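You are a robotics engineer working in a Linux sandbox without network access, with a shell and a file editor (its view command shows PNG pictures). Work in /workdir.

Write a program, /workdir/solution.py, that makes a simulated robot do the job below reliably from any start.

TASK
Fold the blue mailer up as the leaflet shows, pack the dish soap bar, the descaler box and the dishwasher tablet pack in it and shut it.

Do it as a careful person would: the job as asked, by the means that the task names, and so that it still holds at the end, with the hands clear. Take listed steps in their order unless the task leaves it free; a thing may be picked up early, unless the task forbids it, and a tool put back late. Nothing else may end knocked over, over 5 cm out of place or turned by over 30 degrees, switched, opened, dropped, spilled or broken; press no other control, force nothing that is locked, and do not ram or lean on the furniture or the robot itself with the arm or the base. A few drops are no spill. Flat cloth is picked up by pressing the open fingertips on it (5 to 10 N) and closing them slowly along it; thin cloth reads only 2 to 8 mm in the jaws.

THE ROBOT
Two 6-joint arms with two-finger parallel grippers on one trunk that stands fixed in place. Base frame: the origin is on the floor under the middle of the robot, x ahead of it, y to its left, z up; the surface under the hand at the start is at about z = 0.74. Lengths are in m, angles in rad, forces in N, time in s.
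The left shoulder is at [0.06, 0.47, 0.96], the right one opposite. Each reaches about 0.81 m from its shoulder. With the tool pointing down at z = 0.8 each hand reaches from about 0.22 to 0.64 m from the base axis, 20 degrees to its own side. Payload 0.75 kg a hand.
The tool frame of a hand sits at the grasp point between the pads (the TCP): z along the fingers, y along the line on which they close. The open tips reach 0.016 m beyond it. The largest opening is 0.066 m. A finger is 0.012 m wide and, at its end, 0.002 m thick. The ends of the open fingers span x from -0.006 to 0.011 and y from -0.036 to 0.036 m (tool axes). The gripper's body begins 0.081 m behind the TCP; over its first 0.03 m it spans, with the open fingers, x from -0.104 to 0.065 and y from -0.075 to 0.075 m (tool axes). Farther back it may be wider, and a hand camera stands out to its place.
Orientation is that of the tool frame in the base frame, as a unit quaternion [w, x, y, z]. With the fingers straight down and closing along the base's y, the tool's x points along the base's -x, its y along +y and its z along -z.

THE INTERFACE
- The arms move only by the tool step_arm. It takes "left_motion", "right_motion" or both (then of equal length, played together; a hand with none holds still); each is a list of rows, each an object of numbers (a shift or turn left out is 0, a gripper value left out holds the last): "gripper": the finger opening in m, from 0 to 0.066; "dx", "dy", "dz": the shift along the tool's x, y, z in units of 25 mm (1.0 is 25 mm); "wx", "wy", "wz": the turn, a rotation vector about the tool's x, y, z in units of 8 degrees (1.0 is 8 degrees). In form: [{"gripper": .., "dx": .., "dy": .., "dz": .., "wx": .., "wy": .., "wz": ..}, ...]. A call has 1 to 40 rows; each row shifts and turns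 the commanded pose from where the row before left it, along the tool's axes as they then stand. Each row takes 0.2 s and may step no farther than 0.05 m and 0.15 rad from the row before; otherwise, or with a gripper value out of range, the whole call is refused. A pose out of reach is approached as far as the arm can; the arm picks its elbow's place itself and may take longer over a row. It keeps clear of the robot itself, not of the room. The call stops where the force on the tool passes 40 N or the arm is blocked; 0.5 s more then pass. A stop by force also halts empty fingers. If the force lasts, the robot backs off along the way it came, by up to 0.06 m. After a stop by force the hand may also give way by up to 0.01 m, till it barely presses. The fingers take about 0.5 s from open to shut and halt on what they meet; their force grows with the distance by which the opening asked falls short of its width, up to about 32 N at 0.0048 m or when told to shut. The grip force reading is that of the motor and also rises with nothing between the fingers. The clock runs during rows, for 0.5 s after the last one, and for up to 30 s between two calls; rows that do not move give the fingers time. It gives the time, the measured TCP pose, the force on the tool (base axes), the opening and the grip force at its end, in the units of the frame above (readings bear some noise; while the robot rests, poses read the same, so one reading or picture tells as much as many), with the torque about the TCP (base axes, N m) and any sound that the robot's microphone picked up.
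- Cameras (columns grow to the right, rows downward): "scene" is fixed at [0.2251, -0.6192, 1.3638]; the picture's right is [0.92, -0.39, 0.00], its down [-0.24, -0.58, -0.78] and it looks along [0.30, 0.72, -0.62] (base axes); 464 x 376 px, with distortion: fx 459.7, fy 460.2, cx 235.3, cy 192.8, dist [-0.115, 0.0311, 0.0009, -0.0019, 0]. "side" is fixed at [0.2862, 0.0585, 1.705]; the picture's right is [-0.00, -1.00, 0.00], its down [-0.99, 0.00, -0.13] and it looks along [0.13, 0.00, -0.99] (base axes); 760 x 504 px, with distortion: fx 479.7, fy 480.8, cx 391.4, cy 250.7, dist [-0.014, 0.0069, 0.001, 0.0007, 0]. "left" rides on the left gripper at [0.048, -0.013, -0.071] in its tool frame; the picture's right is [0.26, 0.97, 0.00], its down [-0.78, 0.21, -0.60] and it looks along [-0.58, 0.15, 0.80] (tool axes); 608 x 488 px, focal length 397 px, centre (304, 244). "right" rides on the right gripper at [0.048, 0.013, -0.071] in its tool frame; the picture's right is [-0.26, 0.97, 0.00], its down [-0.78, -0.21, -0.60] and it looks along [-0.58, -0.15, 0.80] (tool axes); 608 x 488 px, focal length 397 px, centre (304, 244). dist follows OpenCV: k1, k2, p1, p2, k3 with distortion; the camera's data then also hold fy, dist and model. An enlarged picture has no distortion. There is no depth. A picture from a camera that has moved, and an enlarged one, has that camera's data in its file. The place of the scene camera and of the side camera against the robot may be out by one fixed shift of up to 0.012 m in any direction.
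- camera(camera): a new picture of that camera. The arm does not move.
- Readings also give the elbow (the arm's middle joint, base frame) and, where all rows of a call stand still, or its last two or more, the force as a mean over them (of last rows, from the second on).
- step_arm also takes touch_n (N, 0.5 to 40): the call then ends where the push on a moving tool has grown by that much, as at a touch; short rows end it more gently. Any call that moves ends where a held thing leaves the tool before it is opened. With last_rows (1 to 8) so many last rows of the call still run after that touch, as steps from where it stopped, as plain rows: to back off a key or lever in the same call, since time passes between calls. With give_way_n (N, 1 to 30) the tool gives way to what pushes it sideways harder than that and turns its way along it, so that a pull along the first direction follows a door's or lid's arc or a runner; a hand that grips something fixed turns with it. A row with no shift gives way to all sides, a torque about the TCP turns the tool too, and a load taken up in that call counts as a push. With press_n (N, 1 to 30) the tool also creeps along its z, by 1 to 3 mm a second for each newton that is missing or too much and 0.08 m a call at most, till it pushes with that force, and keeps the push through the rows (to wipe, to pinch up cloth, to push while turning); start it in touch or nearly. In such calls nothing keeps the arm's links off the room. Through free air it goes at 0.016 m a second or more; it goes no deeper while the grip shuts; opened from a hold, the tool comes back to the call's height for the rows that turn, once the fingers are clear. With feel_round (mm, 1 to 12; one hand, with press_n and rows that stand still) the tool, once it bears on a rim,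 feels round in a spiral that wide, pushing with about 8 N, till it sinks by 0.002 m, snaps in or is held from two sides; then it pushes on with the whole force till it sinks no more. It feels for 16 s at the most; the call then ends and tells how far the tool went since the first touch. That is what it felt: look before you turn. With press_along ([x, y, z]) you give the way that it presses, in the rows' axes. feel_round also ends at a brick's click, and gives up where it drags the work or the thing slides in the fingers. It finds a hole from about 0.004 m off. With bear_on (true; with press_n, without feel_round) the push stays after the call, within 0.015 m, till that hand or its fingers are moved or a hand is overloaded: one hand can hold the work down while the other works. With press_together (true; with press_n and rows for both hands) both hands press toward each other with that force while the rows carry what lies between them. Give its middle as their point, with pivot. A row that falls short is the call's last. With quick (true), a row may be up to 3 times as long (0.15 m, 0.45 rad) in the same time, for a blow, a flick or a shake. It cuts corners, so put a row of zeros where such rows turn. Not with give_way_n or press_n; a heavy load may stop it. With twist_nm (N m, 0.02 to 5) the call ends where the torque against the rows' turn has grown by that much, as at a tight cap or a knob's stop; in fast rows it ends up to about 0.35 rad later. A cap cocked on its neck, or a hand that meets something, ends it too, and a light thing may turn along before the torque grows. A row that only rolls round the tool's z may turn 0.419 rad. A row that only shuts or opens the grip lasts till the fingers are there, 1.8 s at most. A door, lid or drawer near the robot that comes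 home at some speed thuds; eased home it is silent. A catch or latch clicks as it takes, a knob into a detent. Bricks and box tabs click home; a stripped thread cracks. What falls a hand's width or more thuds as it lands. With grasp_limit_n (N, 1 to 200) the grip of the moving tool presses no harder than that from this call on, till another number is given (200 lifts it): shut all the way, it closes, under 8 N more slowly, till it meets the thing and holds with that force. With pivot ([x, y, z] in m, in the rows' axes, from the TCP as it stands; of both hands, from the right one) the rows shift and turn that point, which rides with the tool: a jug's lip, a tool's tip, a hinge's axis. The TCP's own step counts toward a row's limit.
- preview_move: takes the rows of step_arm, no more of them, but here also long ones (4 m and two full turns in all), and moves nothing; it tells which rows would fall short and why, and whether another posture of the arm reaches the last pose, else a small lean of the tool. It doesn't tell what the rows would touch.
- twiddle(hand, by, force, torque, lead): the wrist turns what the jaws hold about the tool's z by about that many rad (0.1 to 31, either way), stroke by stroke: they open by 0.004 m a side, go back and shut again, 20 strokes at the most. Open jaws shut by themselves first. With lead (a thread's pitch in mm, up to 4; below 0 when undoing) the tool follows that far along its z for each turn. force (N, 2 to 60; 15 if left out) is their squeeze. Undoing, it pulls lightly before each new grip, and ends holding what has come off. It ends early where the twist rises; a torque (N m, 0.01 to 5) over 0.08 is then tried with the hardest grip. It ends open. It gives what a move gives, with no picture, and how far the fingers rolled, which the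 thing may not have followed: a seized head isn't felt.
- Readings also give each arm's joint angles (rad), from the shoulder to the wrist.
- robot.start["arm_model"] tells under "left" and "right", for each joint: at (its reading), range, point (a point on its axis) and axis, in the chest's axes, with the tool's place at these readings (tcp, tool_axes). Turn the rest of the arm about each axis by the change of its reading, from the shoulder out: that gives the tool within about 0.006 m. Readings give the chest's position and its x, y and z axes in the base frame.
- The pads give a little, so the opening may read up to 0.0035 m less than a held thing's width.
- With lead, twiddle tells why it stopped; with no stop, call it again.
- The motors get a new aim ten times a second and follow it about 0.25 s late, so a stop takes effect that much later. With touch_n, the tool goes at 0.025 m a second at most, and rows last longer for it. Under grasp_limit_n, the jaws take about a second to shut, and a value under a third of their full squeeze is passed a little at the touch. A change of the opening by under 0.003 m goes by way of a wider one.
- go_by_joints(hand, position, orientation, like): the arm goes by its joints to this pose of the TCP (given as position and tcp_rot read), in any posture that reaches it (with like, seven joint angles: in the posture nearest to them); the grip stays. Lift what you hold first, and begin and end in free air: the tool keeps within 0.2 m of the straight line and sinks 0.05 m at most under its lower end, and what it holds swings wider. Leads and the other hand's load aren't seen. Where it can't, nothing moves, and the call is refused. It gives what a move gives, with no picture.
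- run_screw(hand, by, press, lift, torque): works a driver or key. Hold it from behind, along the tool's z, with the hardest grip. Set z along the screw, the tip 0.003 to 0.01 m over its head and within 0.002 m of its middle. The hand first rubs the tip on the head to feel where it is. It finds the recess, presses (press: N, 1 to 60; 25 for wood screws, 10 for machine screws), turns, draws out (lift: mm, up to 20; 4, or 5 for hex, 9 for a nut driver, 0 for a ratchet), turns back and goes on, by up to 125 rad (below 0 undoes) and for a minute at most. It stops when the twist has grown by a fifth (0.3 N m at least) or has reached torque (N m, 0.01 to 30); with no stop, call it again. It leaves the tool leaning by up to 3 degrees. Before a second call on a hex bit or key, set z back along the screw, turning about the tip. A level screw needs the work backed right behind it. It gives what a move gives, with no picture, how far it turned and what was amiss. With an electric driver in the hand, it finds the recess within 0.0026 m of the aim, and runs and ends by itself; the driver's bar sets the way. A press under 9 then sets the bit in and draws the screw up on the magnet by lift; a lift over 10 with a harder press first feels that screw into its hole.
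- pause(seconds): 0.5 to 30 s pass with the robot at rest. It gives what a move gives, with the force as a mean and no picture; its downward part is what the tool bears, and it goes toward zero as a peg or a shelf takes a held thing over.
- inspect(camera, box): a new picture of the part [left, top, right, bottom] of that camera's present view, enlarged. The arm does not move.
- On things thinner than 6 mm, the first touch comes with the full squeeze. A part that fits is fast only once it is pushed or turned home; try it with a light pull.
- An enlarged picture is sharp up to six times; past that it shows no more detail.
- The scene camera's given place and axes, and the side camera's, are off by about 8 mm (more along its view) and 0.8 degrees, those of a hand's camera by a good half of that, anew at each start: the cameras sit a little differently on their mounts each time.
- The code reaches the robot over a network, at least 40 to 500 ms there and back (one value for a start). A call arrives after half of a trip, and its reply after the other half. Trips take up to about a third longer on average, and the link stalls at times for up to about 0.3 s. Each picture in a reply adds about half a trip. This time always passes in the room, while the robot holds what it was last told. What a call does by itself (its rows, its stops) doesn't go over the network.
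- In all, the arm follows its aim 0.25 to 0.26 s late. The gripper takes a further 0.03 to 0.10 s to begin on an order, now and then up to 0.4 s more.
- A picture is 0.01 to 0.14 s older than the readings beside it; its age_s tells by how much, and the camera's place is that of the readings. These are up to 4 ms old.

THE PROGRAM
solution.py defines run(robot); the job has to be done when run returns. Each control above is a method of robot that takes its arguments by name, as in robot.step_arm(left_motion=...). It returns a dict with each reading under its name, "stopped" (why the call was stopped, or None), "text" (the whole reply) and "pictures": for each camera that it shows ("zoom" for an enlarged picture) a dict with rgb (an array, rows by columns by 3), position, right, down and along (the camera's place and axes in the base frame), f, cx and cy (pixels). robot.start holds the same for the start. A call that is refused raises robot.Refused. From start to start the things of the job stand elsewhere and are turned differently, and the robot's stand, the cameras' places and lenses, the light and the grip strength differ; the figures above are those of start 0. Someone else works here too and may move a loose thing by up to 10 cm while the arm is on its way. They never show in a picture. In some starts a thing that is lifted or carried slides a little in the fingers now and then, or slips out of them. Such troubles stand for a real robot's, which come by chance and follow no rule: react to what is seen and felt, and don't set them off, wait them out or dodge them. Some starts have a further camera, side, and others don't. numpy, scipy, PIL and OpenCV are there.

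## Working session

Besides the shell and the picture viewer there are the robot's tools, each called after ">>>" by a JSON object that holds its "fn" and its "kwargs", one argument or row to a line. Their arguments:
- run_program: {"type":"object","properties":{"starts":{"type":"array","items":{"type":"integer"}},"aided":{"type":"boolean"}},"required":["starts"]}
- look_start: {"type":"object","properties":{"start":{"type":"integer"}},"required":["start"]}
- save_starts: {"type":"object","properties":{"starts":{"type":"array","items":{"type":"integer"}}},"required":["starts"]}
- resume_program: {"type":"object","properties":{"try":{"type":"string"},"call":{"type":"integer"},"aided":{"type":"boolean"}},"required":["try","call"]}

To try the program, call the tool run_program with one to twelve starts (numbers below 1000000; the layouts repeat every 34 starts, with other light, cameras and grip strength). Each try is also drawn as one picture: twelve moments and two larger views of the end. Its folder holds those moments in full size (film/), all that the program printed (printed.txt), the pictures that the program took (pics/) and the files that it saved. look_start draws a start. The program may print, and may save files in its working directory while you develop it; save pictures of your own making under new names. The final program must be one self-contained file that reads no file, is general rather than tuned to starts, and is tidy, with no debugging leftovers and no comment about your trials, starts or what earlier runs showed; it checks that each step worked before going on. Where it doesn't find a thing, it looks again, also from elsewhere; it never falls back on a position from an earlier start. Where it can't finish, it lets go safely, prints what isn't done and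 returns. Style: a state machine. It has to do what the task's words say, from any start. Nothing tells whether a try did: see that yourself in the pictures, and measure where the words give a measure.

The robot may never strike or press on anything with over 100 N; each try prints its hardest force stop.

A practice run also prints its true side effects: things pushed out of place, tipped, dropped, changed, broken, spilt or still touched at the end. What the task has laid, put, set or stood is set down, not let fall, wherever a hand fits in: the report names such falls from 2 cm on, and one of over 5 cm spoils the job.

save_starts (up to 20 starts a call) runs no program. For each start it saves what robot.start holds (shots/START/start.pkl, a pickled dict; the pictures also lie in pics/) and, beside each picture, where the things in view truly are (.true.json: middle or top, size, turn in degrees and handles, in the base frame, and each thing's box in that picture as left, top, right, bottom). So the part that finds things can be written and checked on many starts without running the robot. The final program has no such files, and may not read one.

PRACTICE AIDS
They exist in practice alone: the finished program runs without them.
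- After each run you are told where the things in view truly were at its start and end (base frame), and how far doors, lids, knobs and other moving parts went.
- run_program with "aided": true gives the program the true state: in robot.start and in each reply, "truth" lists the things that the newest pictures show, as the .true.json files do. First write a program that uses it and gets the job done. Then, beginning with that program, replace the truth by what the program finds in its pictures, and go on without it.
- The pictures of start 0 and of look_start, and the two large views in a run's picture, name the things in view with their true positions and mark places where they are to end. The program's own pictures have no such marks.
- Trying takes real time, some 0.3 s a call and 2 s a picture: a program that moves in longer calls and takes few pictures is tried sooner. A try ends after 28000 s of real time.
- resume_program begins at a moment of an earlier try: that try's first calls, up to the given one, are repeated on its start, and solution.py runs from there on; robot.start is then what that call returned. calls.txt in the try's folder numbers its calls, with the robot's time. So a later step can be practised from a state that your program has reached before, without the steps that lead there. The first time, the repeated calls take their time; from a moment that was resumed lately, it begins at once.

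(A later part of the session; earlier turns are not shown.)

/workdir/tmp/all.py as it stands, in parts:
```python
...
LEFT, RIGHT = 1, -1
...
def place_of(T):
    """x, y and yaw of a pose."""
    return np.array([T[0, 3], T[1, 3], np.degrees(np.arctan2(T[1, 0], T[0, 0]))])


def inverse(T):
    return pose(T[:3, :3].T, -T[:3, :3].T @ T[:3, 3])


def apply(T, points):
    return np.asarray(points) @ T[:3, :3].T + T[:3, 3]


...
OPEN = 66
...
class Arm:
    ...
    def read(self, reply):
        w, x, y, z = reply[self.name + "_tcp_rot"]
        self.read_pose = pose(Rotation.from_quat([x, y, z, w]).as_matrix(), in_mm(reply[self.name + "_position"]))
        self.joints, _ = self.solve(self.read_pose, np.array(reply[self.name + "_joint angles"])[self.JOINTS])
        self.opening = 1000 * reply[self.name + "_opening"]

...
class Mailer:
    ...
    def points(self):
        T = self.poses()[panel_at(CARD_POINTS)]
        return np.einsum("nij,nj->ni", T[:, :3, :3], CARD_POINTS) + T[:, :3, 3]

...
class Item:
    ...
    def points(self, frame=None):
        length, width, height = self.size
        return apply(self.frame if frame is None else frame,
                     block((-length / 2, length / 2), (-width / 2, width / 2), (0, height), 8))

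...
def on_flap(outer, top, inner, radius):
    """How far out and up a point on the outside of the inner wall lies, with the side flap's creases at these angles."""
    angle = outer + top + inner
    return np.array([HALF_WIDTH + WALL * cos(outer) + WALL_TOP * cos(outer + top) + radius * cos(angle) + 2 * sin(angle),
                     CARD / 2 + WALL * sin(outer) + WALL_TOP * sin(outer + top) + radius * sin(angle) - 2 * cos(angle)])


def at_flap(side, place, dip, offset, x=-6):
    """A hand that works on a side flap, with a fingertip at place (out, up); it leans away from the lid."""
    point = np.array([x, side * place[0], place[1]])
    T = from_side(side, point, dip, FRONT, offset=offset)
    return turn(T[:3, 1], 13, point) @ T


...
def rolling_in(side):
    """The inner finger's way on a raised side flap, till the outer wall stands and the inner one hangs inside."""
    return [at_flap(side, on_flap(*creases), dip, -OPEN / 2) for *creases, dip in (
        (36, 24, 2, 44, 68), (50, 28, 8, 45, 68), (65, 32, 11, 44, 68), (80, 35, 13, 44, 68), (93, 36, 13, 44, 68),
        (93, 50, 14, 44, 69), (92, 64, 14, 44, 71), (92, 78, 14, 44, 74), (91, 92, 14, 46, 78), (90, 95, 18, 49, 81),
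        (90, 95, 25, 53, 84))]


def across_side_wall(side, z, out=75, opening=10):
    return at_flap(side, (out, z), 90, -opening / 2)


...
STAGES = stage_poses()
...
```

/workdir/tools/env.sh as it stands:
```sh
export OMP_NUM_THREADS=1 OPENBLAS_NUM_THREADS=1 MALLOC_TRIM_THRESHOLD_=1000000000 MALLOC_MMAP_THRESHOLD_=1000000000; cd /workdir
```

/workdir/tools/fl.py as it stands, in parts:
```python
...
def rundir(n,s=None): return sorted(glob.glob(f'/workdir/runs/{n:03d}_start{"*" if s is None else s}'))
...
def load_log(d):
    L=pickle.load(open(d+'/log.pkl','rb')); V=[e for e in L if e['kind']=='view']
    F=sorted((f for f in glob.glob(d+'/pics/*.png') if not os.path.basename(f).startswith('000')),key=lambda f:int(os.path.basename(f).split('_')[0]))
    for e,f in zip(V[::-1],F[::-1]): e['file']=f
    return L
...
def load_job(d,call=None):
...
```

```bash
cd /workdir; cp -r dev/final tmp/final_073; cat runs/073_start139/states.txt | cut -c1-200; for s in 141 145 146 148 163 138 140 142 143; do echo $s; grep -o '\[[sd][^]]*\]' runs/073_start$s/states.txt | tr '\n' ' '; echo; tail -n 1 runs/073_start$s/states.txt| cut -c1-200; done
```

```text
survey table #0   cal [3, 6, 1, 1] 326 -175 12 true 325 -175 12
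ok
lay blank straight #30 [slide 0 0 0 0 0 0 0.63][slide 0 0 0 0 0 0 0.91][slide 0 0 0 0 0 0 0.92][drag -0 -3 1 slid 17]     ok 383 -72 1  
calibrate #109   cal [8, 14, 2, 2] 386 -72 1 true 383 -72 1
     ok 383 -72 1  
lift front wall #165      ok 385 -69 1  fr47 rfe16
lift back wall #210 [drag 2 -2 -1 slid 5]     ok 355 -32 -1  ba31 fr46 rbe13 rfe16
stand back wall up #286 [drag 1 -0 -0 slid 2]     ok 361 -73 -8  ba88 fr45 lbe-21 rbe-21 rfe16
stand front wall up #355 [drag 1 -0 1 slid 3]     ok 399 -64 7  ba85 fr87 lbe-21 lfe-18 rfe-18
fold right ears in #426      ok 402 -41 -11  ba76 fr86 lbe-21 lfe-18 rfe80
raise right wall #476      ok 405 -38 -11  ba88 fr86 lbe-21 lfe-18 rfe80 rt24
lock right wall #493 <click>     ok 407 -38 -10  ba86 fr86 lbe-21 lfe-18 rfe89 rt82
fold left ears in #508 [slide 0 0 0 0 0 0 0.96]     ok 408 -109 12 t2 ba86 fr86 lfe76 rbe89 rfe89 ri98 ro90 rt82
raise left wall #577      ok 407 -116 12  ba86 fr86 lfe80 lt21 rbe89 rfe89 ri98 ro90 rt82
lock left wall #590      FAILED 408 -118 12  fr85 rbe89 rfe89 ri98 ro90 rt82
lock left wall #606      FAILED 410 -119 15  fr85 rbe89 rfe89 ri96 ro90 rt83
lock left wall #643    STOP 679 lock_side:1918 stopped in row 7 (left hand): the force on the tool passed its limit a
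     FAILED 413 -114 10  fr83 rbe89 rfe89 ri96 ro90 rt83
141
[slide 0 0 0 0 0 0 0.97] [slide 0 0 0 0 0 0 0.92] [drag 19 -27 -10 slid 22] [drag -1 -2 0 slid 10] [drag 1 2 -1 slid 6] [drag 1 -1 1 slid 5] [slide 0 0 0 0 0 0 0.92] [slide 0 0 0 0 0 0 0.87] [slide 0 0 0 0 0 0 0.94] 
shut lid #733      ok 366 -51 1  ba91 fr85 li92 rbe89 rfe89 ri97 ro90 rt82 rw99 tu88
145
[slide 0 0 0 0 0 0 0.95] [drag 5 -1 -10 slid 20] [drag -1 -2 -0 slid 12] [drag 3 -2 -1 slid 6] [drag -2 1 1 slid 10] [drag -2 -0 -1 slid 1] [slide 0 0 -6 0 0 0 0.94] [slide 0 0 0 0 0 0 0.88] [slide 0 0 0 0 0 0 0.92] 
shut lid #778      ok 343 -44 3  ba91 fr85 li92 rbe89 rfe89 ri95 ro90 rt84 rw99 tu88
146
[slide 0 0 0 0 0 0 0.94] [slide 0 0 0 0 0 0 0.89] [drag -0 -2 0 slid 11] [drag -1 3 -0 slid 5] [drag 2 -0 0 slid 7] [drag -3 3 -1 slid 2] [slide 0 0 0 0 0 0 0.95] [slide 0 0 -4 0 4 0 0.82] [slide 0 0 0 0 0 0 0.95] 
     ok 368 -18 -2  ba91 fr86 li92 rbe89 rfe89 ri96 ro90 rt83 rw99 tu88
148
[slide 0 0 0 0 0 0 0.92] [slide 0 0 0 0 0 0 0.89] [drag 3 1 -0 slid 3] [drag 3 -2 1 slid 5] [drag -1 1 -1 slid 2] [slide 0 0 0 0 0 0 0.91] [slide 0 0 0 0 0 0 0.86] [slide 0 0 0 0 0 0 0.90] [slide 0 0 0 0 0 0 0.89] 
shut lid #743      ok 376 -54 1  fr86 li92 rbe89 rfe89 ri96 ro90 rt83 rw99 tu88
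163
[drag 0 -2 0 slid 18] [drag 2 -2 -1 slid 11] [drag 2 -1 0 slid 8] [drag -1 3 -1 slid 2] [slide 0 0 0 0 0 0 0.90] [slide 0 0 0 0 0 0 0.90] [slide 0 0 0 0 0 0 0.92] [slide 0 0 0 0 0 0 0.95] 
shut lid #743      ok 374 -13 0  ba91 fr84 li92 rbe89 rfe89 ri99 ro90 rt80 rw99 tu88
138
[slide 0 0 0 0 0 0 0.92] [drag -4 -3 1 slid 12] [drag -1 6 -1 slid 2] [slide 0 0 0 0 0 0 0.93] [slide 0 0 0 0 0 0 0.74] [slide 0 0 0 0 0 0 0.94] 
shut lid #686      ok 366 -22 2  ba91 fr86 lt84 li92 rbe89 rfe89 ri96 ro90 rt83 rw99 tu88
140
[slide 0 0 0 0 0 0 0.96] [slide 0 0 0 0 0 0 0.91] [slide 0 0 0 0 0 0 0.94] [drag -1 4 -0 slid 7] [drag -2 -1 1 slid 3] [drag -1 -1 0 slid 3] [slide 0 0 0 0 0 0 0.93] [slide 0 0 0 0 0 0 0.88] [slide 0 0 0 0 0 0 0.94] 
shut lid #727      ok 367 -49 1  ba91 fr85 li92 rbe89 rfe89 ri98 ro90 rt81 rw99 tu88
142
[slide 0 0 0 0 0 0 0.91] [slide 0 0 0 0 0 0 0.97] [drag 3 -1 -2 slid 28] [drag 3 -2 1 slid 2] [slide 0 0 0 0 0 0 0.93] [slide 0 0 0 0 0 0 0.94] [slide 0 0 0 0 0 0 0.96] 
shut lid #686      ok 369 -19 -1  ba91 fr85 li92 rbe89 rfe89 ri97 ro90 rt82 rw99 tu88
143
[slide 0 0 0 0 0 0 0.88] [slide 0 0 0 0 0 0 0.86] [slide 0 0 0 0 0 0 0.97] [drag 3 -0 0 slid 6] [drag -2 -1 -0 slid 9] [drag 1 1 1 slid 11] [drag -1 5 -1 slid 1] [slide 0 0 0 0 0 0 0.86] [slide 0 0 0 0 0 0 0.87] [slide 0 0 0 0 0 0 0.93] 
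shut lid #779      ok 332 -77 1  ba91 fr83 li92 rbe89 rfe89 ri95 ro90 rt84 rw99 tu88
```

View /workdir/runs/073_start146/film.png

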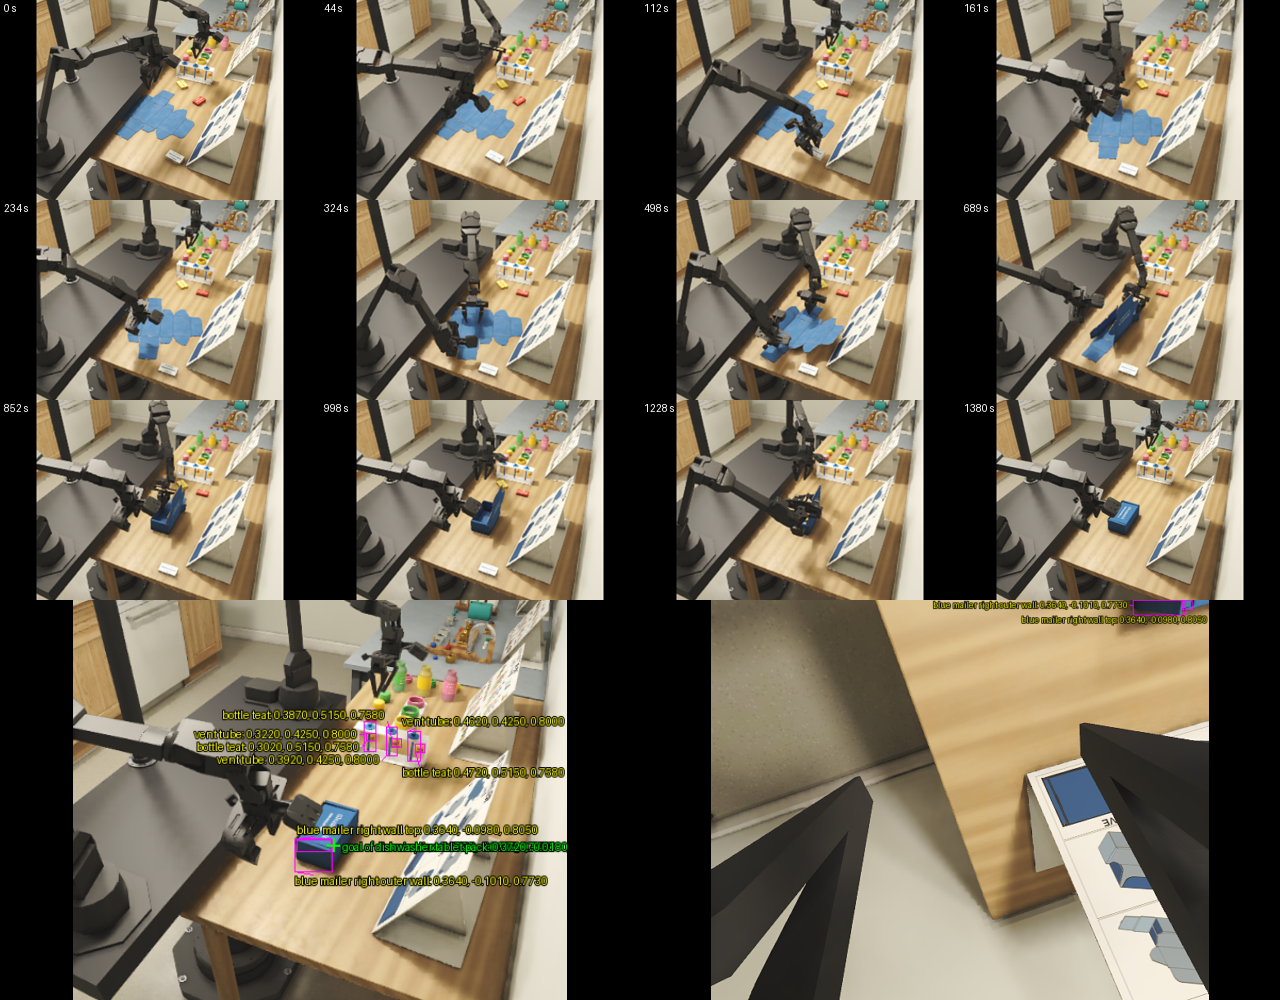

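```bash
cd /workdir; cat dev/final/20_arm.py dev/final/70_body.py
```

```text
# ---------------------------------------------------------------- the arms

FINGERTIP = np.array([3.5, 0, 16])
OPEN = 66


def finger_points():
    points = []
    for z in np.r_[16, 12, np.arange(6, -82, -7.0)]:
        xs = np.interp(z, [-66, -58, 16], [-29, -28, -1.5]), np.interp(z, [-81, -62, -52, -36, 16], [16, 27, 27, 17, 8.5])
        ys = np.interp(z, [-81, 16], [6, 0]), np.interp(z, [-81, -42, 16], [27, 24, 1.8])
        points += [(x, y, z) for x in np.linspace(*xs, 3) for y in ys]
    return np.array(points)


FINGER = finger_points()
GRIPPER_BODY = np.vstack([block((-25, 15), (-75, 75), (-110, -81), 14), block((15, 30), (-45, 45), (-110, -81), 20),
                          block((-104, -55), (-22, 22), (-145, -83), 16), block((-32, 28), (-30, 30), (-230, -110), 22)])


def hand_points(side, opening):
    """Points on the surface of a gripper, in its tool frame."""
    finger = FINGER + opening / 2 * Y
    camera = block((42, 65), (-12, 12), (-90, -65), 13) - side * 13 * Y
    return np.vstack([finger, finger * [1, -1, 1], GRIPPER_BODY, camera])


class Arm:
    """One arm: its kinematics, where it truly is, and the orders that make its soft joints follow an aim."""

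    JOINTS = [0, 1, 3, 4, 5, 6]
    FRICTION_LAG = np.radians([0.25, 0.27, 0.24, 0.12, 0.15, 0.3])
    SAG = np.radians([0, 1.0, 0.98, 3.5, 0.7, 0])
    STIFFNESS = np.array([45, 265, 227, 12, 60, 12.0])
    PER_METRE = np.array([1e-3, 1e-3, 1e-3, 1, 1, 1])

    def __init__(self, start, side):
        self.side, self.name = side, SIDES[side]
        model = start["arm_model"][self.name]
        chest = pose(np.array(start["chest axes"], float).T, in_mm(start["chest position"]))
        self.rest, self.limits, points, axes = (np.array(model[key], float)[self.JOINTS]
                                                for key in ("at", "range", "point", "axis"))
        self.points = apply(chest, 1000 * points)
        self.axes = np.array([unit(chest[:3, :3] @ axis) for axis in axes])
        self.tool = pose(Rotation.from_matrix(chest[:3, :3] @ np.array(model["tool_axes"]).T).as_matrix(),
                         apply(chest, 1000 * np.array(model["tcp"])))
        self.cross = np.array([np.cross(np.eye(3), axis) for axis in self.axes])
        self.offsets, self.base = np.zeros(6), np.eye(4)
        self.read(start)
        self.grip = self.opening
        self.camera = self.given_camera = inverse(self.read_pose) @ camera_pose(start["pictures"][self.name])
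        self.held = np.zeros((0, 3))
        self.forget_orders()

    def read(self, reply):
        w, x, y, z = reply[self.name + "_tcp_rot"]
        self.read_pose = pose(Rotation.from_quat([x, y, z, w]).as_matrix(), in_mm(reply[self.name + "_position"]))
        self.joints, _ = self.solve(self.read_pose, np.array(reply[self.name + "_joint angles"])[self.JOINTS])
        self.opening = 1000 * reply[self.name + "_opening"]

    def forget_orders(self):
        """Take the place where the arm is as its aim, as the robot does after a stop."""
        self.goal = self.joints.copy()
        self.drift, self.trim, self.load = np.zeros(6), np.zeros(6), np.zeros(3)
        self.order = self.order_for(self.goal)
        self.anchored = False

    def chain(self, q):
        """The tool's pose, and each joint's point and axis."""
        angle = (q - self.rest)[:, None, None]
        turns = np.eye(3) + np.sin(angle) * self.cross + (1 - np.cos(angle)) * self.cross @ self.cross
        R, p, points, axes = np.eye(3), np.zeros(3), [], []
        for joint, point, axis in zip(turns, self.points, self.axes):
            points.append(R @ point + p)
            axes.append(R @ axis)
            R, p = R @ joint, p + R @ (point - joint @ point)
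        return pose(R, p) @ self.tool, np.array(points), np.array(axes)

    def solve(self, target, q):
        for _ in range(25):
            T, points, axes = self.chain(q)
            error = difference(T, target) * self.PER_METRE
            if np.abs(error).max() < 2e-5:
                break
            J = np.hstack([np.cross(axes, T[:3, 3] - points), axes]).T * self.PER_METRE[:, None]
            step = np.linalg.solve(J.T @ J + 1e-5 * np.eye(6), J.T @ error)
            q = q + step * min(1, 0.4 / np.abs(step).max())
        return q, np.abs(error).max() < 1e-3

    def pose_at(self, q):
        return self.base @ self.chain(q + self.offsets)[0]

    @property
    def pose(self):
        return self.pose_at(self.joints)

    @property
    def aim(self):
        return self.pose_at(self.goal)

    def allows(self, q, margin=0.03):
        return bool((q > self.limits[:, 0] + margin).all() and (q < self.limits[:, 1] - margin).all())

    def posture(self, target, reach=615):
        """Joint readings that put the tool at target with the wrist bent its usual way, or None."""
        target = inverse(self.base) @ target
        if np.linalg.norm(apply(target, -200 * Z) - self.points[1]) > reach:
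            return None
        for roll, spin in ((0, 0), (1.3, -2), (-1.3, 2)):
            q, found = self.solve(target, np.array([0.9, 0.4, 1.8, roll, 0.9, spin]))
            if q[4] < 0:
                q, found = self.solve(target, q + [0, 0, 0, np.pi, -2 * q[4], np.pi])
            q = (q - self.offsets + np.pi) % (2 * np.pi) - np.pi
            if found and self.allows(q):
                return q
        return None

    def is_easy(self, target):
        """Whether the arm reaches target with room to spare in all joints."""
        q = self.posture(target, 603)
        return q is not None and q[4] > 0.25 and self.allows(q, np.array([0.1, 0.1, 0.1, 0.3, 0.1, 0.1]))

    def trace(self, poses):
        """Joint readings along poses that follow on from the present aim."""
        q, path = self.goal + self.offsets, []
        for T in poses:
            q, found = self.solve(inverse(self.base) @ T, q)
            if not (found and self.allows(q - self.offsets)):
                raise Trouble(f"the {self.name} arm cannot reach {np.round(T[:3, 3])}")
            path.append(q - self.offsets)
        return path

    def order_for(self, q):
        """The joint angles to ask for so that the arm rests at q, bearing its weight and pushing with its load."""
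        T, points, axes = self.chain(q)
        levers = [np.cross(axes, p - points) / 1000 for p in (points[2], points[4], apply(T, [-50, 0, -120]), T[:3, 3])]
        index = np.arange(6)
        sag = self.SAG * (0.6 * levers[0][:, 2] * (index < 2) + 1.12 * levers[1][:, 2] * (index < 3) + levers[2][:, 2])
        lag = self.FRICTION_LAG + 0.41 * np.abs(sag) * (index < 3)
        return q + sag + levers[3] @ self.load / self.STIFFNESS + self.drift * lag + self.trim

    def subdivided(self, path, pace, swing):
        """The joint path with points put in, so that the tool steps no more than pace mm and swing rad."""
        points, a = [], self.goal
        for b in path:
            n = max(1, int(np.ceil(np.abs(b - a).max() / 0.22)))
            while True:
                part = np.linspace(a, b, n + 1)
                poses = [self.pose_at(q) for q in part]
                steps = np.array([difference(A, B) for A, B in zip(poses, poses[1:])])
                excess = max(np.linalg.norm(steps[:, :3], axis=1).max() / pace,
                             np.linalg.norm(steps[:, 3:], axis=1).max() / swing)
                if excess <= 1.02:
                    break
                n = max(n + 1, int(n * excess))
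            points += list(part[1:])
            a = b
        return points

    def rows(self, path, load):
        """Rows for step_arm along a joint path, over which the push changes evenly to load (N, base axes)."""
        rows, before = [], self.chain(self.order)[0]
        for q, push in zip(path, np.linspace(self.load, load, len(path) + 1)[1:]):
            self.drift = np.clip(self.drift + (q - self.goal) / 0.002, -1, 1)
            self.goal, self.load = q, push
            change = self.order_for(q) - self.order
            size = difference(before, self.chain(self.order + change)[0])
            self.order = self.order + change / max(1, np.linalg.norm(size[:3]) / 47, np.linalg.norm(size[3:]) / 0.143)
            after = self.chain(self.order)[0]
            step = inverse(before) @ after
            values = np.r_[step[:3, 3] / 25, np.degrees(rotation_vector(step[:3, :3])) / 8]
            rows.append(dict(zip(("dx", "dy", "dz", "wx", "wy", "wz"), values.tolist())))
            before = after
        return rows

    def learn(self):
        """Take up half of the error that is left after a free move."""
        self.trim = self.trim + np.where(np.abs(self.drift) > 0.9, 0.5 * (self.goal - self.joints), 0)

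    def shape(self, q, opening=None):
        """Points on the gripper, on what it holds and on the forearm."""
        T, points, axes = self.chain(q + self.offsets)
        hand = np.vstack([hand_points(self.side, self.grip if opening is None else opening), self.held])
        across = axes_from(axes[3], axes[4])
        ring = 35 * np.array([[cos(a), sin(a), 0] for a in range(0, 360, 45)]) @ across.T
        spine = points[4] - np.arange(0, 300, 30)[:, None] * across[:, 2] * np.sign(across[:, 2] @ (points[4] - points[2]))
        return apply(self.base, np.vstack([apply(T, hand), (spine[:, None] + ring).reshape(-1, 3)]))


# ---------------------------------------------------------------- moving and looking

class Body:
    """Both arms and the cameras."""

    def __init__(self, robot):
        self.robot = robot
        self.arms = {side: Arm(robot.start, side) for side in SIDES}
        self.fixed = {name: View(picture, name) for name, picture in robot.start["pictures"].items()
                      if name not in SIDES.values()}
        self.fixed_poses = {name: view.pose for name, view in self.fixed.items()}
        self.clicked = False

    def call(self, control, **arguments):
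        try:
            return self.take(getattr(self.robot, control)(**arguments))
        except self.robot.Refused as refusal:
            for arm in self.arms.values():
                arm.forget_orders()
            raise Trouble(f"{control} was refused: {refusal}") from None

    def take(self, reply):
        for arm in self.arms.values():
            arm.read(reply)
        self.clicked |= "click" in str(reply.get("heard"))
        return reply

    def pause(self, seconds):
        self.call("pause", seconds=seconds)

    def play(self, paths, grips=None, loads=None, gradual=False, pace=30, swing=0.11, resumed=False, **options):
        """Run joint paths ({side: path}) together, changing grips (at once or gradually) and loads on the way."""
        paths = {side: self.arms[side].subdivided(path, pace, swing) for side, path in paths.items()}
        loads = {side: np.array((loads or {}).get(side, arm.load), float) for side, arm in self.arms.items()}
        count = max(max(len(path), int(np.linalg.norm(loads[side] - self.arms[side].load) / 5) + 1)
                    for side, path in paths.items())
        motions = {}
        for side, path in paths.items():
            arm = self.arms[side]
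            rows = motions[arm.name + "_motion"] = arm.rows(path + [path[-1]] * (count - len(path)), loads[side])
            if side in (grips or {}):
                end = grips[side]
                for row, opening in zip(rows, np.linspace(arm.grip, end, len(path) + 1)[1:] if gradual else [end]):
                    if opening == end or min(abs(opening - arm.grip), abs(opening - end)) > 3.2:
                        arm.grip, row["gripper"] = opening, float(opening) / 1000
        for first in range(0, count, 40):
            reply = self.call("step_arm", **{name: rows[first:first + 40] for name, rows in motions.items()}, **options)
            for arm in self.arms.values():
                arm.anchored &= f"{arm.name} hand out of reach" not in reply["text"]
            if reply["stopped"]:
                rest = {}
                for side, arm in self.arms.items():
                    path = paths.get(side, [arm.goal])
                    rest[side] = path[int(np.argmin([np.linalg.norm(q - arm.joints) for q in path])):]
                    arm.forget_orders()
                if resumed or "held thing" not in reply["stopped"] or any(len(arm.held) for arm in self.arms.values()):
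                    raise Trouble(reply["stopped"].split(" (the readings")[0])
                return self.play(rest, grips, loads, gradual, pace, swing, True, **options)

    def move(self, targets, pace=20, **how):
        """Move tools ({side: poses}) in straight lines through the poses."""
        paths = {}
        for side, poses in targets.items():
            arm = self.arms[side]
            paths[side] = arm.trace([T for A, B in zip([arm.aim] + poses, poses) for T in line(A, B, pace)])
        self.play(paths, **how)

    def settle(self, side, times=1):
        """Bring a free hand nearer to its aim."""
        arm = self.arms[side]
        for _ in range(times):
            if np.linalg.norm(difference(arm.pose, arm.aim)[:3]) > 1:
                error = arm.goal - arm.joints
                arm.learn()
                arm.drift = np.where(np.abs(error) > 0.001, np.sign(error), 0)
                self.play({side: [arm.goal]})

    def true_up(self, side, may_anchor):
        """After a free move, take up the error that is left: as the arm's own, or as one of its order."""
        arm = self.arms[side]
        arm.anchored &= is_near(arm.pose, arm.aim, 9, 2.5)
        if arm.anchored:
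            arm.learn()
        elif may_anchor:
            self.anchor(side)
            arm.learn()
        else:
            arm.order = arm.order + arm.joints - arm.goal
            self.play({side: [arm.goal]})

    def anchor(self, side):
        """Give a free arm its aim afresh, so that the rows that follow start from a known order."""
        arm = self.arms[side]
        T = arm.chain(arm.order)[0]
        x, y, z, w = Rotation.from_matrix(T[:3, :3]).as_quat().tolist()
        self.call("go_by_joints", hand=arm.name, position=(T[:3, 3] / 1000 + TABLE_TOP).tolist(),
                  orientation=[w, x, y, z], like=np.insert(arm.order, 2, 0).tolist())
        arm.anchored = True

    def hand_view(self, side):
        arm = self.arms[side]
        view = View(self.robot.camera(camera=arm.name)["pictures"][arm.name], arm.name, arm.joints)
        view.pose = arm.pose @ arm.camera
        return view

    def fixed_view(self, name, around=None, radius=0):
        """A picture of a fixed camera: all of it, or enlarged round a point."""
        if around is None:
            view = View(self.robot.camera(camera=name)["pictures"][name], name)
        else:
            whole = self.fixed[name]
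            middle, depth = whole.project(np.asarray(around, float))
            half = np.minimum(whole.size / whole.size[1] * radius * whole.focal / depth, whole.size / 2)
            middle = np.clip(middle, half, whole.size - half)
            box = np.int32(np.r_[middle - half, middle + half]).tolist()
            view = View(self.robot.inspect(camera=name, box=box)["pictures"]["zoom"], name)
        view.pose = self.fixed_poses[name]
        return view
```

```bash
cd /workdir; cat dev/final/75_poses.py; awk '$1>=577 && $1<=606' runs/073_start139/moves.txt | cut -c1-170
```

```text
# ---------------------------------------------------------------- poses of a hand, in the mailer's frame

PACKING_LEAN = 15
OVER_ITEM = shift(x=30, z=-95)


def fingertips(point, direction, across, offset=0):
    """The tool pose that puts the shut fingertips, or the tip of one open finger at an offset, at a point."""
    axes = axes_from(direction, np.asarray(across, float))
    return pose(axes, point - axes @ (FINGERTIP + offset * Y))


def from_side(side, point, dip, housing=BACK, veer=0, roll=0, offset=0):
    """A hand that points inward and down; a positive offset names its lower finger, a negative one the upper."""
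    direction = [sin(veer) * cos(dip), -side * cos(veer) * cos(dip), -sin(dip)]
    axes = axes_from(direction, -housing * np.array([cos(veer), side * sin(veer), 0]))
    return fingertips(point, direction, axes @ [cos(roll), side * sin(roll), 0], side * housing * offset)


def pressing(side, x, out, z, lean):
    """An open hand that leans outward, with both fingertips on a level face."""
    return fingertips([x, side * out, z + 5 * sin(lean)], [0, -side * sin(lean), -cos(lean)], side * Y)


def behind_wall(end, angle, radius, gap, y):
    """A point outside an end wall that stands at an angle."""
    return np.array([end * (HALF_DEPTH + radius * cos(angle) + gap * sin(angle)), y,
                     CARD / 2 + radius * sin(angle) - gap * cos(angle)])


def prying(end, out, z, x=72, veer=0):
    """The open right hand, with its lower fingertip beside the ear of an end wall."""
    return from_side(RIGHT, [end * x, -out, z], 33, veer=veer, offset=OPEN / 2)


def on_end_wall(end):
    heading, lean = (-60, 18) if end == FRONT else (0, 8)
    return on_table(end * 74, 25, heading) @ pressing(LEFT, 0, 0, CARD, lean)


def under_wall(end, angle, out):
    veer = np.interp(angle, [30, 60], [-12, 0]) if end == FRONT else 0
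    return prying(end, out, 0.5 + 50 * sin(angle), HALF_DEPTH + 50 * cos(angle) + 4 * sin(angle), veer)


def behind_lid(angle, radius=155, out=52, dip=None, veer=0):
    """The shut right hand behind the back wall and the lid, which stand at an angle."""
    point = behind_wall(BACK, angle, radius, np.interp(angle, [20, 90, 150], [14, 9, 5]), -out)
    return from_side(RIGHT, point, dip or np.interp(angle, [15, 50, 100, 150], [41, 18, 18, 28]), veer=veer)


def against_wall(end, angle):
    """The shut right hand on the outside of an end wall."""
    if end == BACK:
        return behind_lid(angle, 53, -45, np.interp(angle, [134, 155], [50, 66]), -20)
    lean = np.interp(angle, [50, 150], [2, 24])
    return fingertips(behind_wall(FRONT, angle, 54, 2 + 4 * sin(angle), 22), [sin(lean), 0, -cos(lean)], X)


def on_front_wall(side, angle):
    """A pinch on the front wall from above and from the side."""
    up = np.array([-cos(angle), 0, sin(angle)])
    radius, out = (32, 42) if side == LEFT else (45, 33)
    return fingertips(behind_wall(FRONT, angle, radius, 0, side * out), -cos(42) * up - side * sin(42) * Y, side * Y)


def behind_ear(side, end, angle):
    """A shut hand just outside an ear that is folded by an angle."""
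    wall = 85 if end == BACK else 87
    inward = np.array([-end * sin(wall), 0, cos(wall)])
    root = behind_wall(end, wall, np.interp(angle, [0, 90], [11, 28]) if end == BACK else 24, 0, side * EAR_CREASE)
    point = root + (32 * cos(angle) + 4 * sin(angle)) * side * Y + (32 * sin(angle) - 4 * cos(angle)) * inward
    dip, veer, roll = (31, -12, 20) if end == BACK else (35, 8, 0)
    return from_side(side, point, np.interp(angle, [0, 90], [38, dip]), BACK, np.interp(angle, [-30, 70], [veer, 10]), roll)


def way_to_ear(side, end):
    return [shift(x * end, out * side, z) @ behind_ear(side, end, -45) for x, out, z in ((26, 55, 30), (26, 20, 0), (24, 0, 0), (0, 0, 0))]


def on_flap(outer, top, inner, radius):
    """How far out and up a point on the outside of the inner wall lies, with the side flap's creases at these angles."""
    angle = outer + top + inner
    return np.array([HALF_WIDTH + WALL * cos(outer) + WALL_TOP * cos(outer + top) + radius * cos(angle) + 2 * sin(angle),
                     CARD / 2 + WALL * sin(outer) + WALL_TOP * sin(outer + top) + radius * sin(angle) - 2 * cos(angle)])


def at_flap(side, place, dip, offset, x=-6):
    """A hand that works on a side flap, with a fingertip at place (out, up); it leans away from the lid."""
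    point = np.array([x, side * place[0], place[1]])
    T = from_side(side, point, dip, FRONT, offset=offset)
    return turn(T[:3, 1], 13, point) @ T


def tilted(side, share):
    """The mailer tipped over its far edge, so that a side flap leaves the table."""
    return turn(X, side * share * (12 if side == RIGHT else 20), [0, 217 if side == RIGHT else -84.7, 0])


def under_flap(side, angle, tilt=0, out=0, up=0, radius=None):
    """An open hand with its lower finger under a side flap."""
    u, z = on_flap(angle, 0, 0, (radius or np.interp(angle, [15, 55], [98, 114])) - WALL - WALL_TOP)
    _, y, z = apply(tilted(side, tilt), [0, side * (u + out), z + up])
    return at_flap(side, (side * y, z), 33, OPEN / 2)


def rolling_in(side):
    """The inner finger's way on a raised side flap, till the outer wall stands and the inner one hangs inside."""
    return [at_flap(side, on_flap(*creases), dip, -OPEN / 2) for *creases, dip in (
        (36, 24, 2, 44, 68), (50, 28, 8, 45, 68), (65, 32, 11, 44, 68), (80, 35, 13, 44, 68), (93, 36, 13, 44, 68),
        (93, 50, 14, 44, 69), (92, 64, 14, 44, 71), (92, 78, 14, 44, 74), (91, 92, 14, 46, 78), (90, 95, 18, 49, 81),
        (90, 95, 25, 53, 84))]


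def across_side_wall(side, z, out=75, opening=10):
    return at_flap(side, (out, z), 90, -opening / 2)


def beside_lid(x, out):
    return from_side(RIGHT, [x, -out, 160], 25, FRONT, roll=15, offset=OPEN / 2)


def across_item(lean=PACKING_LEAN):
    """A grasp across a thing from above, in the thing's frame. Only with the packing lean does the hand fit into the box."""
    return fingertips([0, 0, 5], [sin(lean), 0, -cos(lean)], X)


def on_tuck(side, tuck=0, back=89):
    """A pinch on the tuck flap from the side, with the lid upright."""
    grip = fingertips([TUCK_CREASE + 28, side * 36, 0], [-cos(76), -side * sin(76), 0], [sin(76), -side * cos(76), 0])
    return panel_poses({"back": back, "tuck": tuck})["tuck"] @ grip


def behind_wing(side, angle):
    """A shut hand just outside a wing of the upright lid."""
    touch = np.clip(angle / 15, 0, 1)
    point = [46.6 - 38 * sin(angle) + (6 - 9 * touch) * cos(angle),
             side * (WING_CREASE + 38 * cos(angle) + (3 - 4 * touch) * sin(angle)), 114]
    return from_side(side, point, 15, FRONT, np.interp(angle, [0, 120], [-10, 16]), 10)


def way_to_wing(side):
    return shift(20, 45 * side, 10) @ behind_wing(side, -20)


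def astride(x, z, opening, pitch, lean=16):
    """The right hand from above, open along x, with its rear fingertip at x and z."""
    direction = turn(Y, -pitch)[:3, :3] @ [0, sin(lean), -cos(lean)]
    middle = np.array([x, -8, z]) - opening / 2 * np.array([cos(pitch), 0, sin(pitch)]) - 5 * sin(lean) * direction
    return fingertips(middle, direction, -Y)


def astride_tuck(slope, tuck, opening=43, back=85):
    """The front fingertip on the tuck flap and the rear one over the lid, which has come down by slope from upright."""
    radius, pitch = (np.interp(slope, [0, 14, 30, 45, 57, 69], values)
                     for values in ([42, 42, 41, 39, 36, 32], [0, 12, 22, 28, 31, 33]))
    T = panel_poses({"back": back, "lid": slope + 90 - back, "tuck": tuck})["tuck"]
    x, _, z = apply(T, [TUCK_CREASE + radius, 0, -CARD / 2])
    return astride(x + opening * cos(pitch), z + opening * sin(pitch), opening, pitch)


def on_lid(lid, back, opening=OPEN, pitch=0, radius=58):
    x, _, z = apply(panel_poses({"back": back, "lid": lid})["lid"], [HALF_DEPTH + WALL + radius, 0, -CARD / 2])
    return astride(x, z, opening, pitch)


ON_BASE = pressing(LEFT, 6, 5, CARD, 28)
ON_LEFT_FLAP = pressing(LEFT, 0, 138, CARD, 38)
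ON_RIM = shift(y=-5 * cos(58)) @ pressing(LEFT, -13, 80, 66, 58)


def stage_poses():
    """For each stage of the work, the poses (side, pose, opening) at which the hands need the most room."""
    stages = {}
    for end in (FRONT, BACK):
        stages["lift " + ENDS[end]] = [(LEFT, ON_BASE, OPEN), (LEFT, on_end_wall(end), 30)] + [(RIGHT, T, OPEN) for T in (
            prying(end, 133, 5), prying(end, 105, 3), *[under_wall(end, a, 74) for a in (2, 50, 80)],
            under_wall(end, 17, 150))]
    stages["stand back"] = [(LEFT, ON_LEFT_FLAP, OPEN)] + [(RIGHT, T, 0) for T in (
        behind_lid(16, out=160), behind_lid(16), behind_lid(35), behind_lid(55), behind_lid(130), behind_lid(40, 85, 160, 42),
        against_wall(BACK, 134), against_wall(BACK, 157))]
    stages["stand front"] = [(LEFT, ON_LEFT_FLAP, OPEN)] + [(RIGHT, against_wall(FRONT, angle), 0) for angle in (25, 155)]
    closing = [(RIGHT, on_front_wall(RIGHT, 87), 0), (LEFT, on_tuck(LEFT, 82), 0), (LEFT, ON_RIM, 40),
               (RIGHT, shift(z=30) @ astride_tuck(0, 40, 54), 54), (RIGHT, astride_tuck(69, 104), 43)]
    for side in (RIGHT, LEFT):
        ears = [T for end in ENDS for T in way_to_ear(side, end) + [behind_ear(side, end, a) for a in (-15, 15, 45, 90, 142)]]
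        flap = [under_flap(side, 0, 1, 75, 25), under_flap(side, 0, 1, 58, -32), at_flap(side, (200, 130), 33, OPEN / 2),
                at_flap(side, (192, 98), 68, -OPEN / 2), *rolling_in(side)[:6], across_side_wall(side, 12)]
        stages[SIDES[side]] = ([(-side, tilted(side, share) @ on_front_wall(-side, 87), 0) for share in (0, 1)]
                               + [(side, T, 0) for T in ears] + [(side, T, OPEN) for T in flap])
        closing += [(side, on_tuck(side) @ shift(z=-back), 50) for back in (0, 100)]
        closing += [(side, T, 0) for T in (way_to_wing(side), *[behind_wing(side, a) for a in (30, 120, 170)])]
        closing += [(side, shift(z=z) @ across_item(), 50) for z in (3, 95)]
    stages["right"] += [(RIGHT, beside_lid(x, out), OPEN) for x, out in ((105, 135), (24, 52))]
    stages["right"] += [(LEFT, ON_LEFT_FLAP, OPEN)]
    stages["left"] += [(LEFT, on_front_wall(LEFT, 87), 0)]
    return stages | {"closing": closing}


STAGES = stage_poses()
FLAT_STAGES = list(STAGES)[:4]


def thinned(points):
    return points[np.unique(points // 14, axis=0, return_index=True)[1]]


def hands_in(stage):
    return thinned(np.vstack([apply(T, hand_points(side, grip)) for side, T, grip in STAGES[stage]]))


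def card_in(stage):
    back = {"lift front": 0, "lift back": 0, "stand back": 20}.get(stage, 85)
    return thinned(Mailer(np.eye(4), {"back": back}).points())


def viewpoint(arm, direction, housing, target, distance):
    """A pose whose camera sees target from a distance, clear of the fingers; directions are (ahead, inward, up)."""
    mirror = np.array([1, -arm.side, 1])
    axes = axes_from(mirror * direction, -mirror * housing)
    eye = target - distance * axes @ arm.camera[:3, :3] @ unit([0, -0.15, 1])
    return pose(axes, eye - axes @ arm.camera[:3, 3])


578 895s raise_side:1879 | L -7 210 165 e -1 1 -2 r0.7 F 2 -2 -2 g66 | R -51 -33 45 e -3 -1 -2 r3.5 F -0 0 17 g2 | 
579 896s raise_side:1880 | L -7 211 165 e -1 1 -2 r0.6 F 2 -2 -3 g66 | R -50 -52 57 e -2 -2 -4 r0.8 F -1 0 2 g2 | 
580 898s raise_side:1881 | L -7 160 88 e -1 2 -1 r0.8 F -2 2 2 g66 | R -51 -52 58 e -3 -1 -4 r0.6 F -1 0 1 g2 | 
581 900s raise_side:1884 | L -5 137 119 e 1 5 -2 r0.8 F -2 4 1 g66 | R -53 -42 44 e -5 -10 -2 r2.9 F -4 -7 15 g2 | 
582 902s raise_side:1886 | L -5 75 145 e 1 4 -0 r0.6 F -1 4 2 g66 | R -53 -41 44 e -5 -9 -2 r3.1 F -4 -5 13 g2 | 
583 904s raise_side:1887 | L -5 19 119 e 1 2 6 r0.2 F -1 3 2 g66 | R -52 -41 44 e -4 -9 -2 r3.1 F -3 -5 11 g2 | 
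584 906s raise_side:1888 | L -9 183 155 e -3 1 -3 r0.5 F 2 -3 -2 g66 | R -52 -41 44 e -4 -9 -2 r3.2 F -3 -4 11 g2 | 
585 913s raise_side:1892 | L 12 169 144 e -2 1 2 r0.4 F -3 3 0 g66 | R -52 -41 44 e -4 -9 -2 r3.3 F -3 -4 10 g2 | 
587 916s raise_side:1892 | L -69 133 156 e -1 -1 2 r0.4 F 0 0 -2 g66 | R -52 -41 44 e -4 -9 -2 r3.4 F -3 -4 10 g2 | 
591 923s lock_side:1913 | L -7 223 84 e -1 -0 -1 r0.5 F 2 -3 -2 g66 | R -49 -34 44 e -3 -8 -2 r3.3 F -2 -4 10 g2 | 
592 923s lock_side:1914 | L -6 223 86 e 0 1 0 r0.3 F 3 -3 -1 g66 | R -49 -34 44 e -3 -8 -2 r3.3 F -2 -3 9 g2 | 
593 927s lock_side:1917 | L -1 60 39 e 5 -2 3 r0.5 F -3 7 2 g66 | R -49 -33 44 e -3 -8 -2 r3.5 F -2 -2 10 g2 | 
594 928s recover:1573 | L -1 60 39 e 5 -2 3 r0.4 F -3 8 1 g66 | R -49 -33 44 e -3 -8 -2 r3.4 F -2 -3 9 g2 | 
595 930s recover:1573 | L -12 65 104 e 2 -1 -0 r0.4 F 0 0 -3 g66 | R -49 -33 44 e -3 -8 -2 r3.4 F -2 -3 9 g2 | 
596 931s recover:1573 | L -12 65 105 e 2 -1 1 r0.4 F 0 0 -2 g66 | R -46 -26 48 e 0 -0 2 r0.5 F -0 -1 -1 g66 | 
597 932s recover:1573 | L -12 64 106 e 2 -2 1 r0.2 F 0 0 -2 g66 | R -51 -48 107 e -2 1 0 r0.5 F 3 2 -2 g66 | 
598 937s recover:1577 | L -12 64 108 e 2 -2 4 r0.2 F -0 -0 -2 g66 | R -87 -197 255 e -1 0 1 r0.4 F 0 0 -2 g66 | 
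599 944s recover:1577 | L 45 443 256 e 0 -0 2 r0.5 F 4 -2 1 g66 | R -86 -198 257 e -0 -0 3 r0.6 F 0 0 -1 g66 | 
600 946s recover:1581 | L 45 443 256 e -0 -0 2 r0.5 F 2 -1 1 g66 | R -27 -160 140 e -0 -1 1 r1.0 F -1 0 0 g66 | 
602 949s recover:1581 | L 44 443 256 e -1 0 2 r0.4 F 3 -2 0 g66 | R -85 -107 156 e -2 1 -2 r0.8 F 4 1 -1 g66 | 
```

```bash
cd /workdir; . tools/env.sh; cat tools/lg.py; python3 tools/lg.py 73 139 585 700 | cut -c1-260 | head -c 4000; awk '$1>=606 && $1<=682' runs/073_start139/moves.txt | grep -E 'lock_side|carry' | cut -c1-190
```

```text
import sys; sys.path.insert(0,'/workdir/tools')
from fl import *
d=rundir(int(sys.argv[1]),sys.argv[2])[0]; a,b=(int(sys.argv[3]),int(sys.argv[4])) if len(sys.argv)>3 else (0,9999)
L=load_log(d); fs=[]
for e in L:
    if e['kind']=='view' and a<=e['call']<=b: fs.append(e['file']); 
    if e['kind']=='track' and a<=e['calls'][-1]<=b:
        M,A,t=e['true']; print(e['calls'],e['where'],'exp',place_of(e['frame']).round(0),'true',None if M is None else place_of(M).round(0),t,{k:round(v) for k,v in A.items() if abs(v)>2})
if len(sys.argv)>5: mont(fs,'/workdir/tmp/a.png',int(sys.argv[5]),(int(sys.argv[6]),int(int(sys.argv[6])*.8)))
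[586, 588, 589, 590] step:1560/raise_side:1892 exp [ 412. -109.   12.] true [ 407. -116.   12.] 0 {'front': 86, 'right front ear': 89, 'right top': 82, 'right inner': 98, 'right outer': 90, 'right back ear': 89, 'back': 86, 'left top': 21, 'left front ear': 80
[601, 603, 604, 605, 606] step:1563/recover:1581 exp [ 411. -116.   12.] true [ 408. -118.   12.] 0 {'right top': 82, 'right outer': 90, 'right front ear': 89, 'right inner': 98, 'right back ear': 89, 'front': 85}
[608, 610, 611, 612, 613] step:1560/lock_side:1908/hold:1743 exp [ 412. -118.   12.] true [ 408. -118.   12.] 0 {'right top': 82, 'right outer': 90, 'right front ear': 89, 'right inner': 98, 'right back ear': 89, 'front': 85}
[615, 616, 617, 618] step:1560/lock_side:1908/hold:1744 exp [ 412. -118.   12.] true [ 408. -118.   12.] 0 {'right top': 82, 'right front ear': 89, 'right inner': 98, 'right outer': 90, 'front': 85, 'right back ear': 89, 'back': 86, 'left front ear': 82}
[623, 625, 626, 627] step:1560/lock_side:1908/hold:1747 exp [ 412. -118.   12.] true [ 409. -118.   13.] 3 {'front': 85, 'right front ear': 89, 'right top': 82, 'right inner': 98, 'right outer': 90, 'right back ear': 89, 'left inner': 5, 'back': 86, 'left top'
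[638, 640, 641, 642, 643] step:1563/recover:1581 exp [ 414. -118.   13.] true [ 410. -119.   15.] 0 {'right top': 83, 'right front ear': 89, 'right outer': 90, 'right inner': 96, 'right back ear': 89, 'front': 85}
[645, 647, 648, 649, 650] step:1560/lock_side:1908/hold:1743 exp [ 414. -119.   15.] true [ 410. -119.   15.] 0 {'right top': 83, 'right front ear': 89, 'right outer': 90, 'right inner': 96, 'right back ear': 89, 'front': 85}
[652, 653, 654, 655] step:1560/lock_side:1908/hold:1744 exp [ 414. -118.   15.] true [ 410. -119.   15.] 0 {'right top': 83, 'right front ear': 89, 'right inner': 96, 'right outer': 90, 'front': 85, 'right back ear': 89, 'back': 86, 'left front ear': 81}
[661, 663, 664, 665] step:1560/lock_side:1908/hold:1747 exp [ 414. -119.   15.] true [ 411. -119.   16.] 3 {'front': 85, 'right front ear': 89, 'right top': 83, 'right inner': 96, 'right outer': 90, 'right back ear': 89, 'left inner': 14, 'back': 85, 'left top
[671, 673, 674, 675] step:1560/lock_side:1908/hold:1749/bring_to:1730/carry:1723 exp [ 415. -110.   10.] true [ 407. -108.   11.] 2 {'front': 85, 'right front ear': 89, 'right top': 83, 'right inner': 96, 'right outer': 90, 'right back ear': 89, 'left inner': 
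[689, 691, 692, 693, 694] step:1563/recover:1581 exp [ 412. -108.   11.] true [ 413. -114.   10.] 0 {'right top': 83, 'right outer': 90, 'right front ear': 89, 'right inner': 96, 'right back ear': 89, 'front': 83}
628 977s lock_side:1913 | L -6 225 85 e -0 3 -1 r0.7 F 3 -4 -2 g66 | R -52 -32 45 e -1 -1 -1 r3.3 F -1 1 17 g2 | 
629 978s lock_side:1914 | L -6 224 85 e 0 1 -0 r0.2 F -2 4 2 g66 | R -52 -32 45 e -1 -1 -1 r3.3 F -1 1 16 g2 | 
630 982s lock_side:1917 | L -0 62 38 e 6 -0 3 r0.6 F -4 7 2 g66 | R -52 -32 45 e -1 -1 -1 r3.3 F 0 0 16 g2 | 
666 1030s carry:1717 | L 73 442 254 e -1 -1 -1 r0.3 F 4 -1 1 g66 | R -53 -33 46 e -2 -2 0 r3.4 F -0 1 12 g2 | 
667 1031s carry:1719 | L 72 442 254 e -2 -0 -1 r0.3 F 3 -1 1 g66 | R -54 -30 49 e -3 1 -1 r1.0 F 1 0 -2 g2 | 
668 1032s carry:1720 | L 72 442 254 e -2 -0 -1 r0.3 F 2 -1 1 g66 | R -53 -17 49 e -1 -0 -2 r0.5 F 2 1 -2 g2 | 
669 1033s carry:1722 | L 26 438 254 e -2 -0 -1 r0.3 F 2 -1 -0 g66 | R -55 -31 47 e -3 -0 0 r2.3 F -0 1 20 g2 | 
670 1036s carry:1723 | L 9 170 142 e -1 2 0 r0.4 F -2 2 1 g66 | R -55 -32 46 e -4 -1 0 r2.5 F -0 2 19 g2 | 
672 1038s carry:1723 | L -69 133 151 e 2 1 -3 r0.6 F 0 -1 -2 g66 | R -55 -32 46 e -4 -1 0 r2.6 F -0 0 20 g2 | 
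676 1045s lock_side:1913 | L -7 223 85 e -1 1 -0 r0.6 F 2 -4 -2 g66 | R -53 -33 46 e -3 -1 0 r2.6 F 0 0 20 g2 | 
677 1046s lock_side:1914 | L -6 222 87 e 0 -0 1 r0.6 F 1 0 0 g66 | R -53 -33 46 e -3 -1 0 r2.6 F -0 -0 19 g2 | 
678 1050s lock_side:1917 | L -2 51 70 e 4 -12 35 r3.3 F -6 9 22 g66 | R -53 -34 46 e -3 -1 0 r2.7 F -1 1 20 g2 | 
679 1052s lock_side:1918 | L 5 59 66 e 11 -14 52 r4.8 F 3 -3 5 g31 | R -50 -39 46 e -0 -6 0 r2.3 F -1 -2 2 g2 | stopped in row 7 (left hand): the force on the tool passed its limit at 40 N (
```

```bash
cd /workdir; . tools/env.sh; cat > tmp/q.py <<'EOF'
exec(open('/workdir/tools/fl.py').read())
d=rundir(73,139)[0]; L=load_log(d)
for e in L:
    if e['kind']=='track' and e['calls'][-1]>585:
        M,A,t=e['true']; r=e['result'][1]
        print(e['calls'][-1],{k[5:]:(round(r[k]),round(A[k]) if k in A else None) for k in r if k.startswith('left') and 'wing' not in k})
j=load_job(d,590); a=j.arms[LEFT]; F=j.mailer.frame
print('max reach',np.linalg.norm(a.points[2]-a.points[1])+np.linalg.norm(a.points[4]-a.points[2]), a.limits[2], a.rest)
def inside(angle):
    top = np.interp(angle, [120, 165], [88, 84]); return on_flap(90, top, angle - top, 54)
rch=lambda T:np.linalg.norm(apply(inverse(a.base)@T,-200*Z)-a.points[1]).round()
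print([rch(F@at_flap(LEFT, inside(120 + 42 * s), 84 + 6 * s, -(OPEN - 36 * s) / 2)) for s in np.linspace(0, 1, 8)[1:]], [rch(F@T) for T in rolling_in(LEFT)], rch(F@across_side_wall(LEFT,12)),rch(F@across_side_wall(LEFT,7)))
print(max(rch(j.places['left']@T) for s,T,g in STAGES['left'] if s==LEFT), {k:place_of(v).round() for k,v in j.places.items()})
EOF
python3 tmp/q.py | head -c 3000;  python3 tools/lg.py 73 139 671 694 4 400 >/dev/null
```

```text
590 {'outer': (44, None), 'top': (21, 21), 'inner': (1, 1), 'back ear': (86, None), 'front ear': (82, 80)}
606 {'outer': (49, None), 'top': (48, None), 'inner': (9, None), 'back ear': (85, None), 'front ear': (81, None)}
613 {'outer': (49, None), 'top': (48, None), 'inner': (9, None), 'back ear': (85, None), 'front ear': (82, None)}
618 {'outer': (49, None), 'top': (47, None), 'inner': (9, None), 'back ear': (85, None), 'front ear': (82, 82)}
627 {'outer': (49, None), 'top': (45, 52), 'inner': (12, 5), 'back ear': (84, None), 'front ear': (83, None)}
643 {'outer': (49, None), 'top': (51, None), 'inner': (14, None), 'back ear': (85, None), 'front ear': (81, None)}
650 {'outer': (49, None), 'top': (52, None), 'inner': (14, None), 'back ear': (85, None), 'front ear': (80, None)}
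655 {'outer': (50, None), 'top': (51, None), 'inner': (14, None), 'back ear': (84, None), 'front ear': (79, 81)}
665 {'outer': (49, None), 'top': (48, 52), 'inner': (17, 14), 'back ear': (83, None), 'front ear': (80, None)}
675 {'outer': (49, None), 'top': (46, 52), 'inner': (19, 14), 'back ear': (84, None), 'front ear': (84, None)}
694 {'outer': (52, None), 'top': (49, None), 'inner': (16, None), 'back ear': (85, None), 'front ear': (73, None)}
707 {'outer': (52, None), 'top': (52, None), 'inner': (13, None), 'back ear': (87, None), 'front ear': (73, None)}
max reach 605.9115488575881 [0.  3.1] [ 0.9  0.4  1.2 -0.   1.5  0.9]
[np.float64(591.0), np.float64(593.0), np.float64(594.0), np.float64(596.0), np.float64(596.0), np.float64(597.0), np.float64(598.0)] [np.float64(416.0), np.float64(445.0), np.float64(476.0), np.float64(505.0), np.float64(526.0), np.float64(535.0), np.float64(544.0), np.float64(554.0), np.float64(566.0), np.float64(576.0), np.float64(587.0)] 591.0 591.0
586.0 {'left': array([ 415., -110.,   10.]), 'closing': array([355., -70., -10.]), 'stand back': array([385., -70.,   0.]), 'lift front': array([385., -70.,   0.]), 'lift back': array([355., -30.,   0.]), 'stand front': array([385., -70.,   0.]), 'right': array([405., -40., -10.])}
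```

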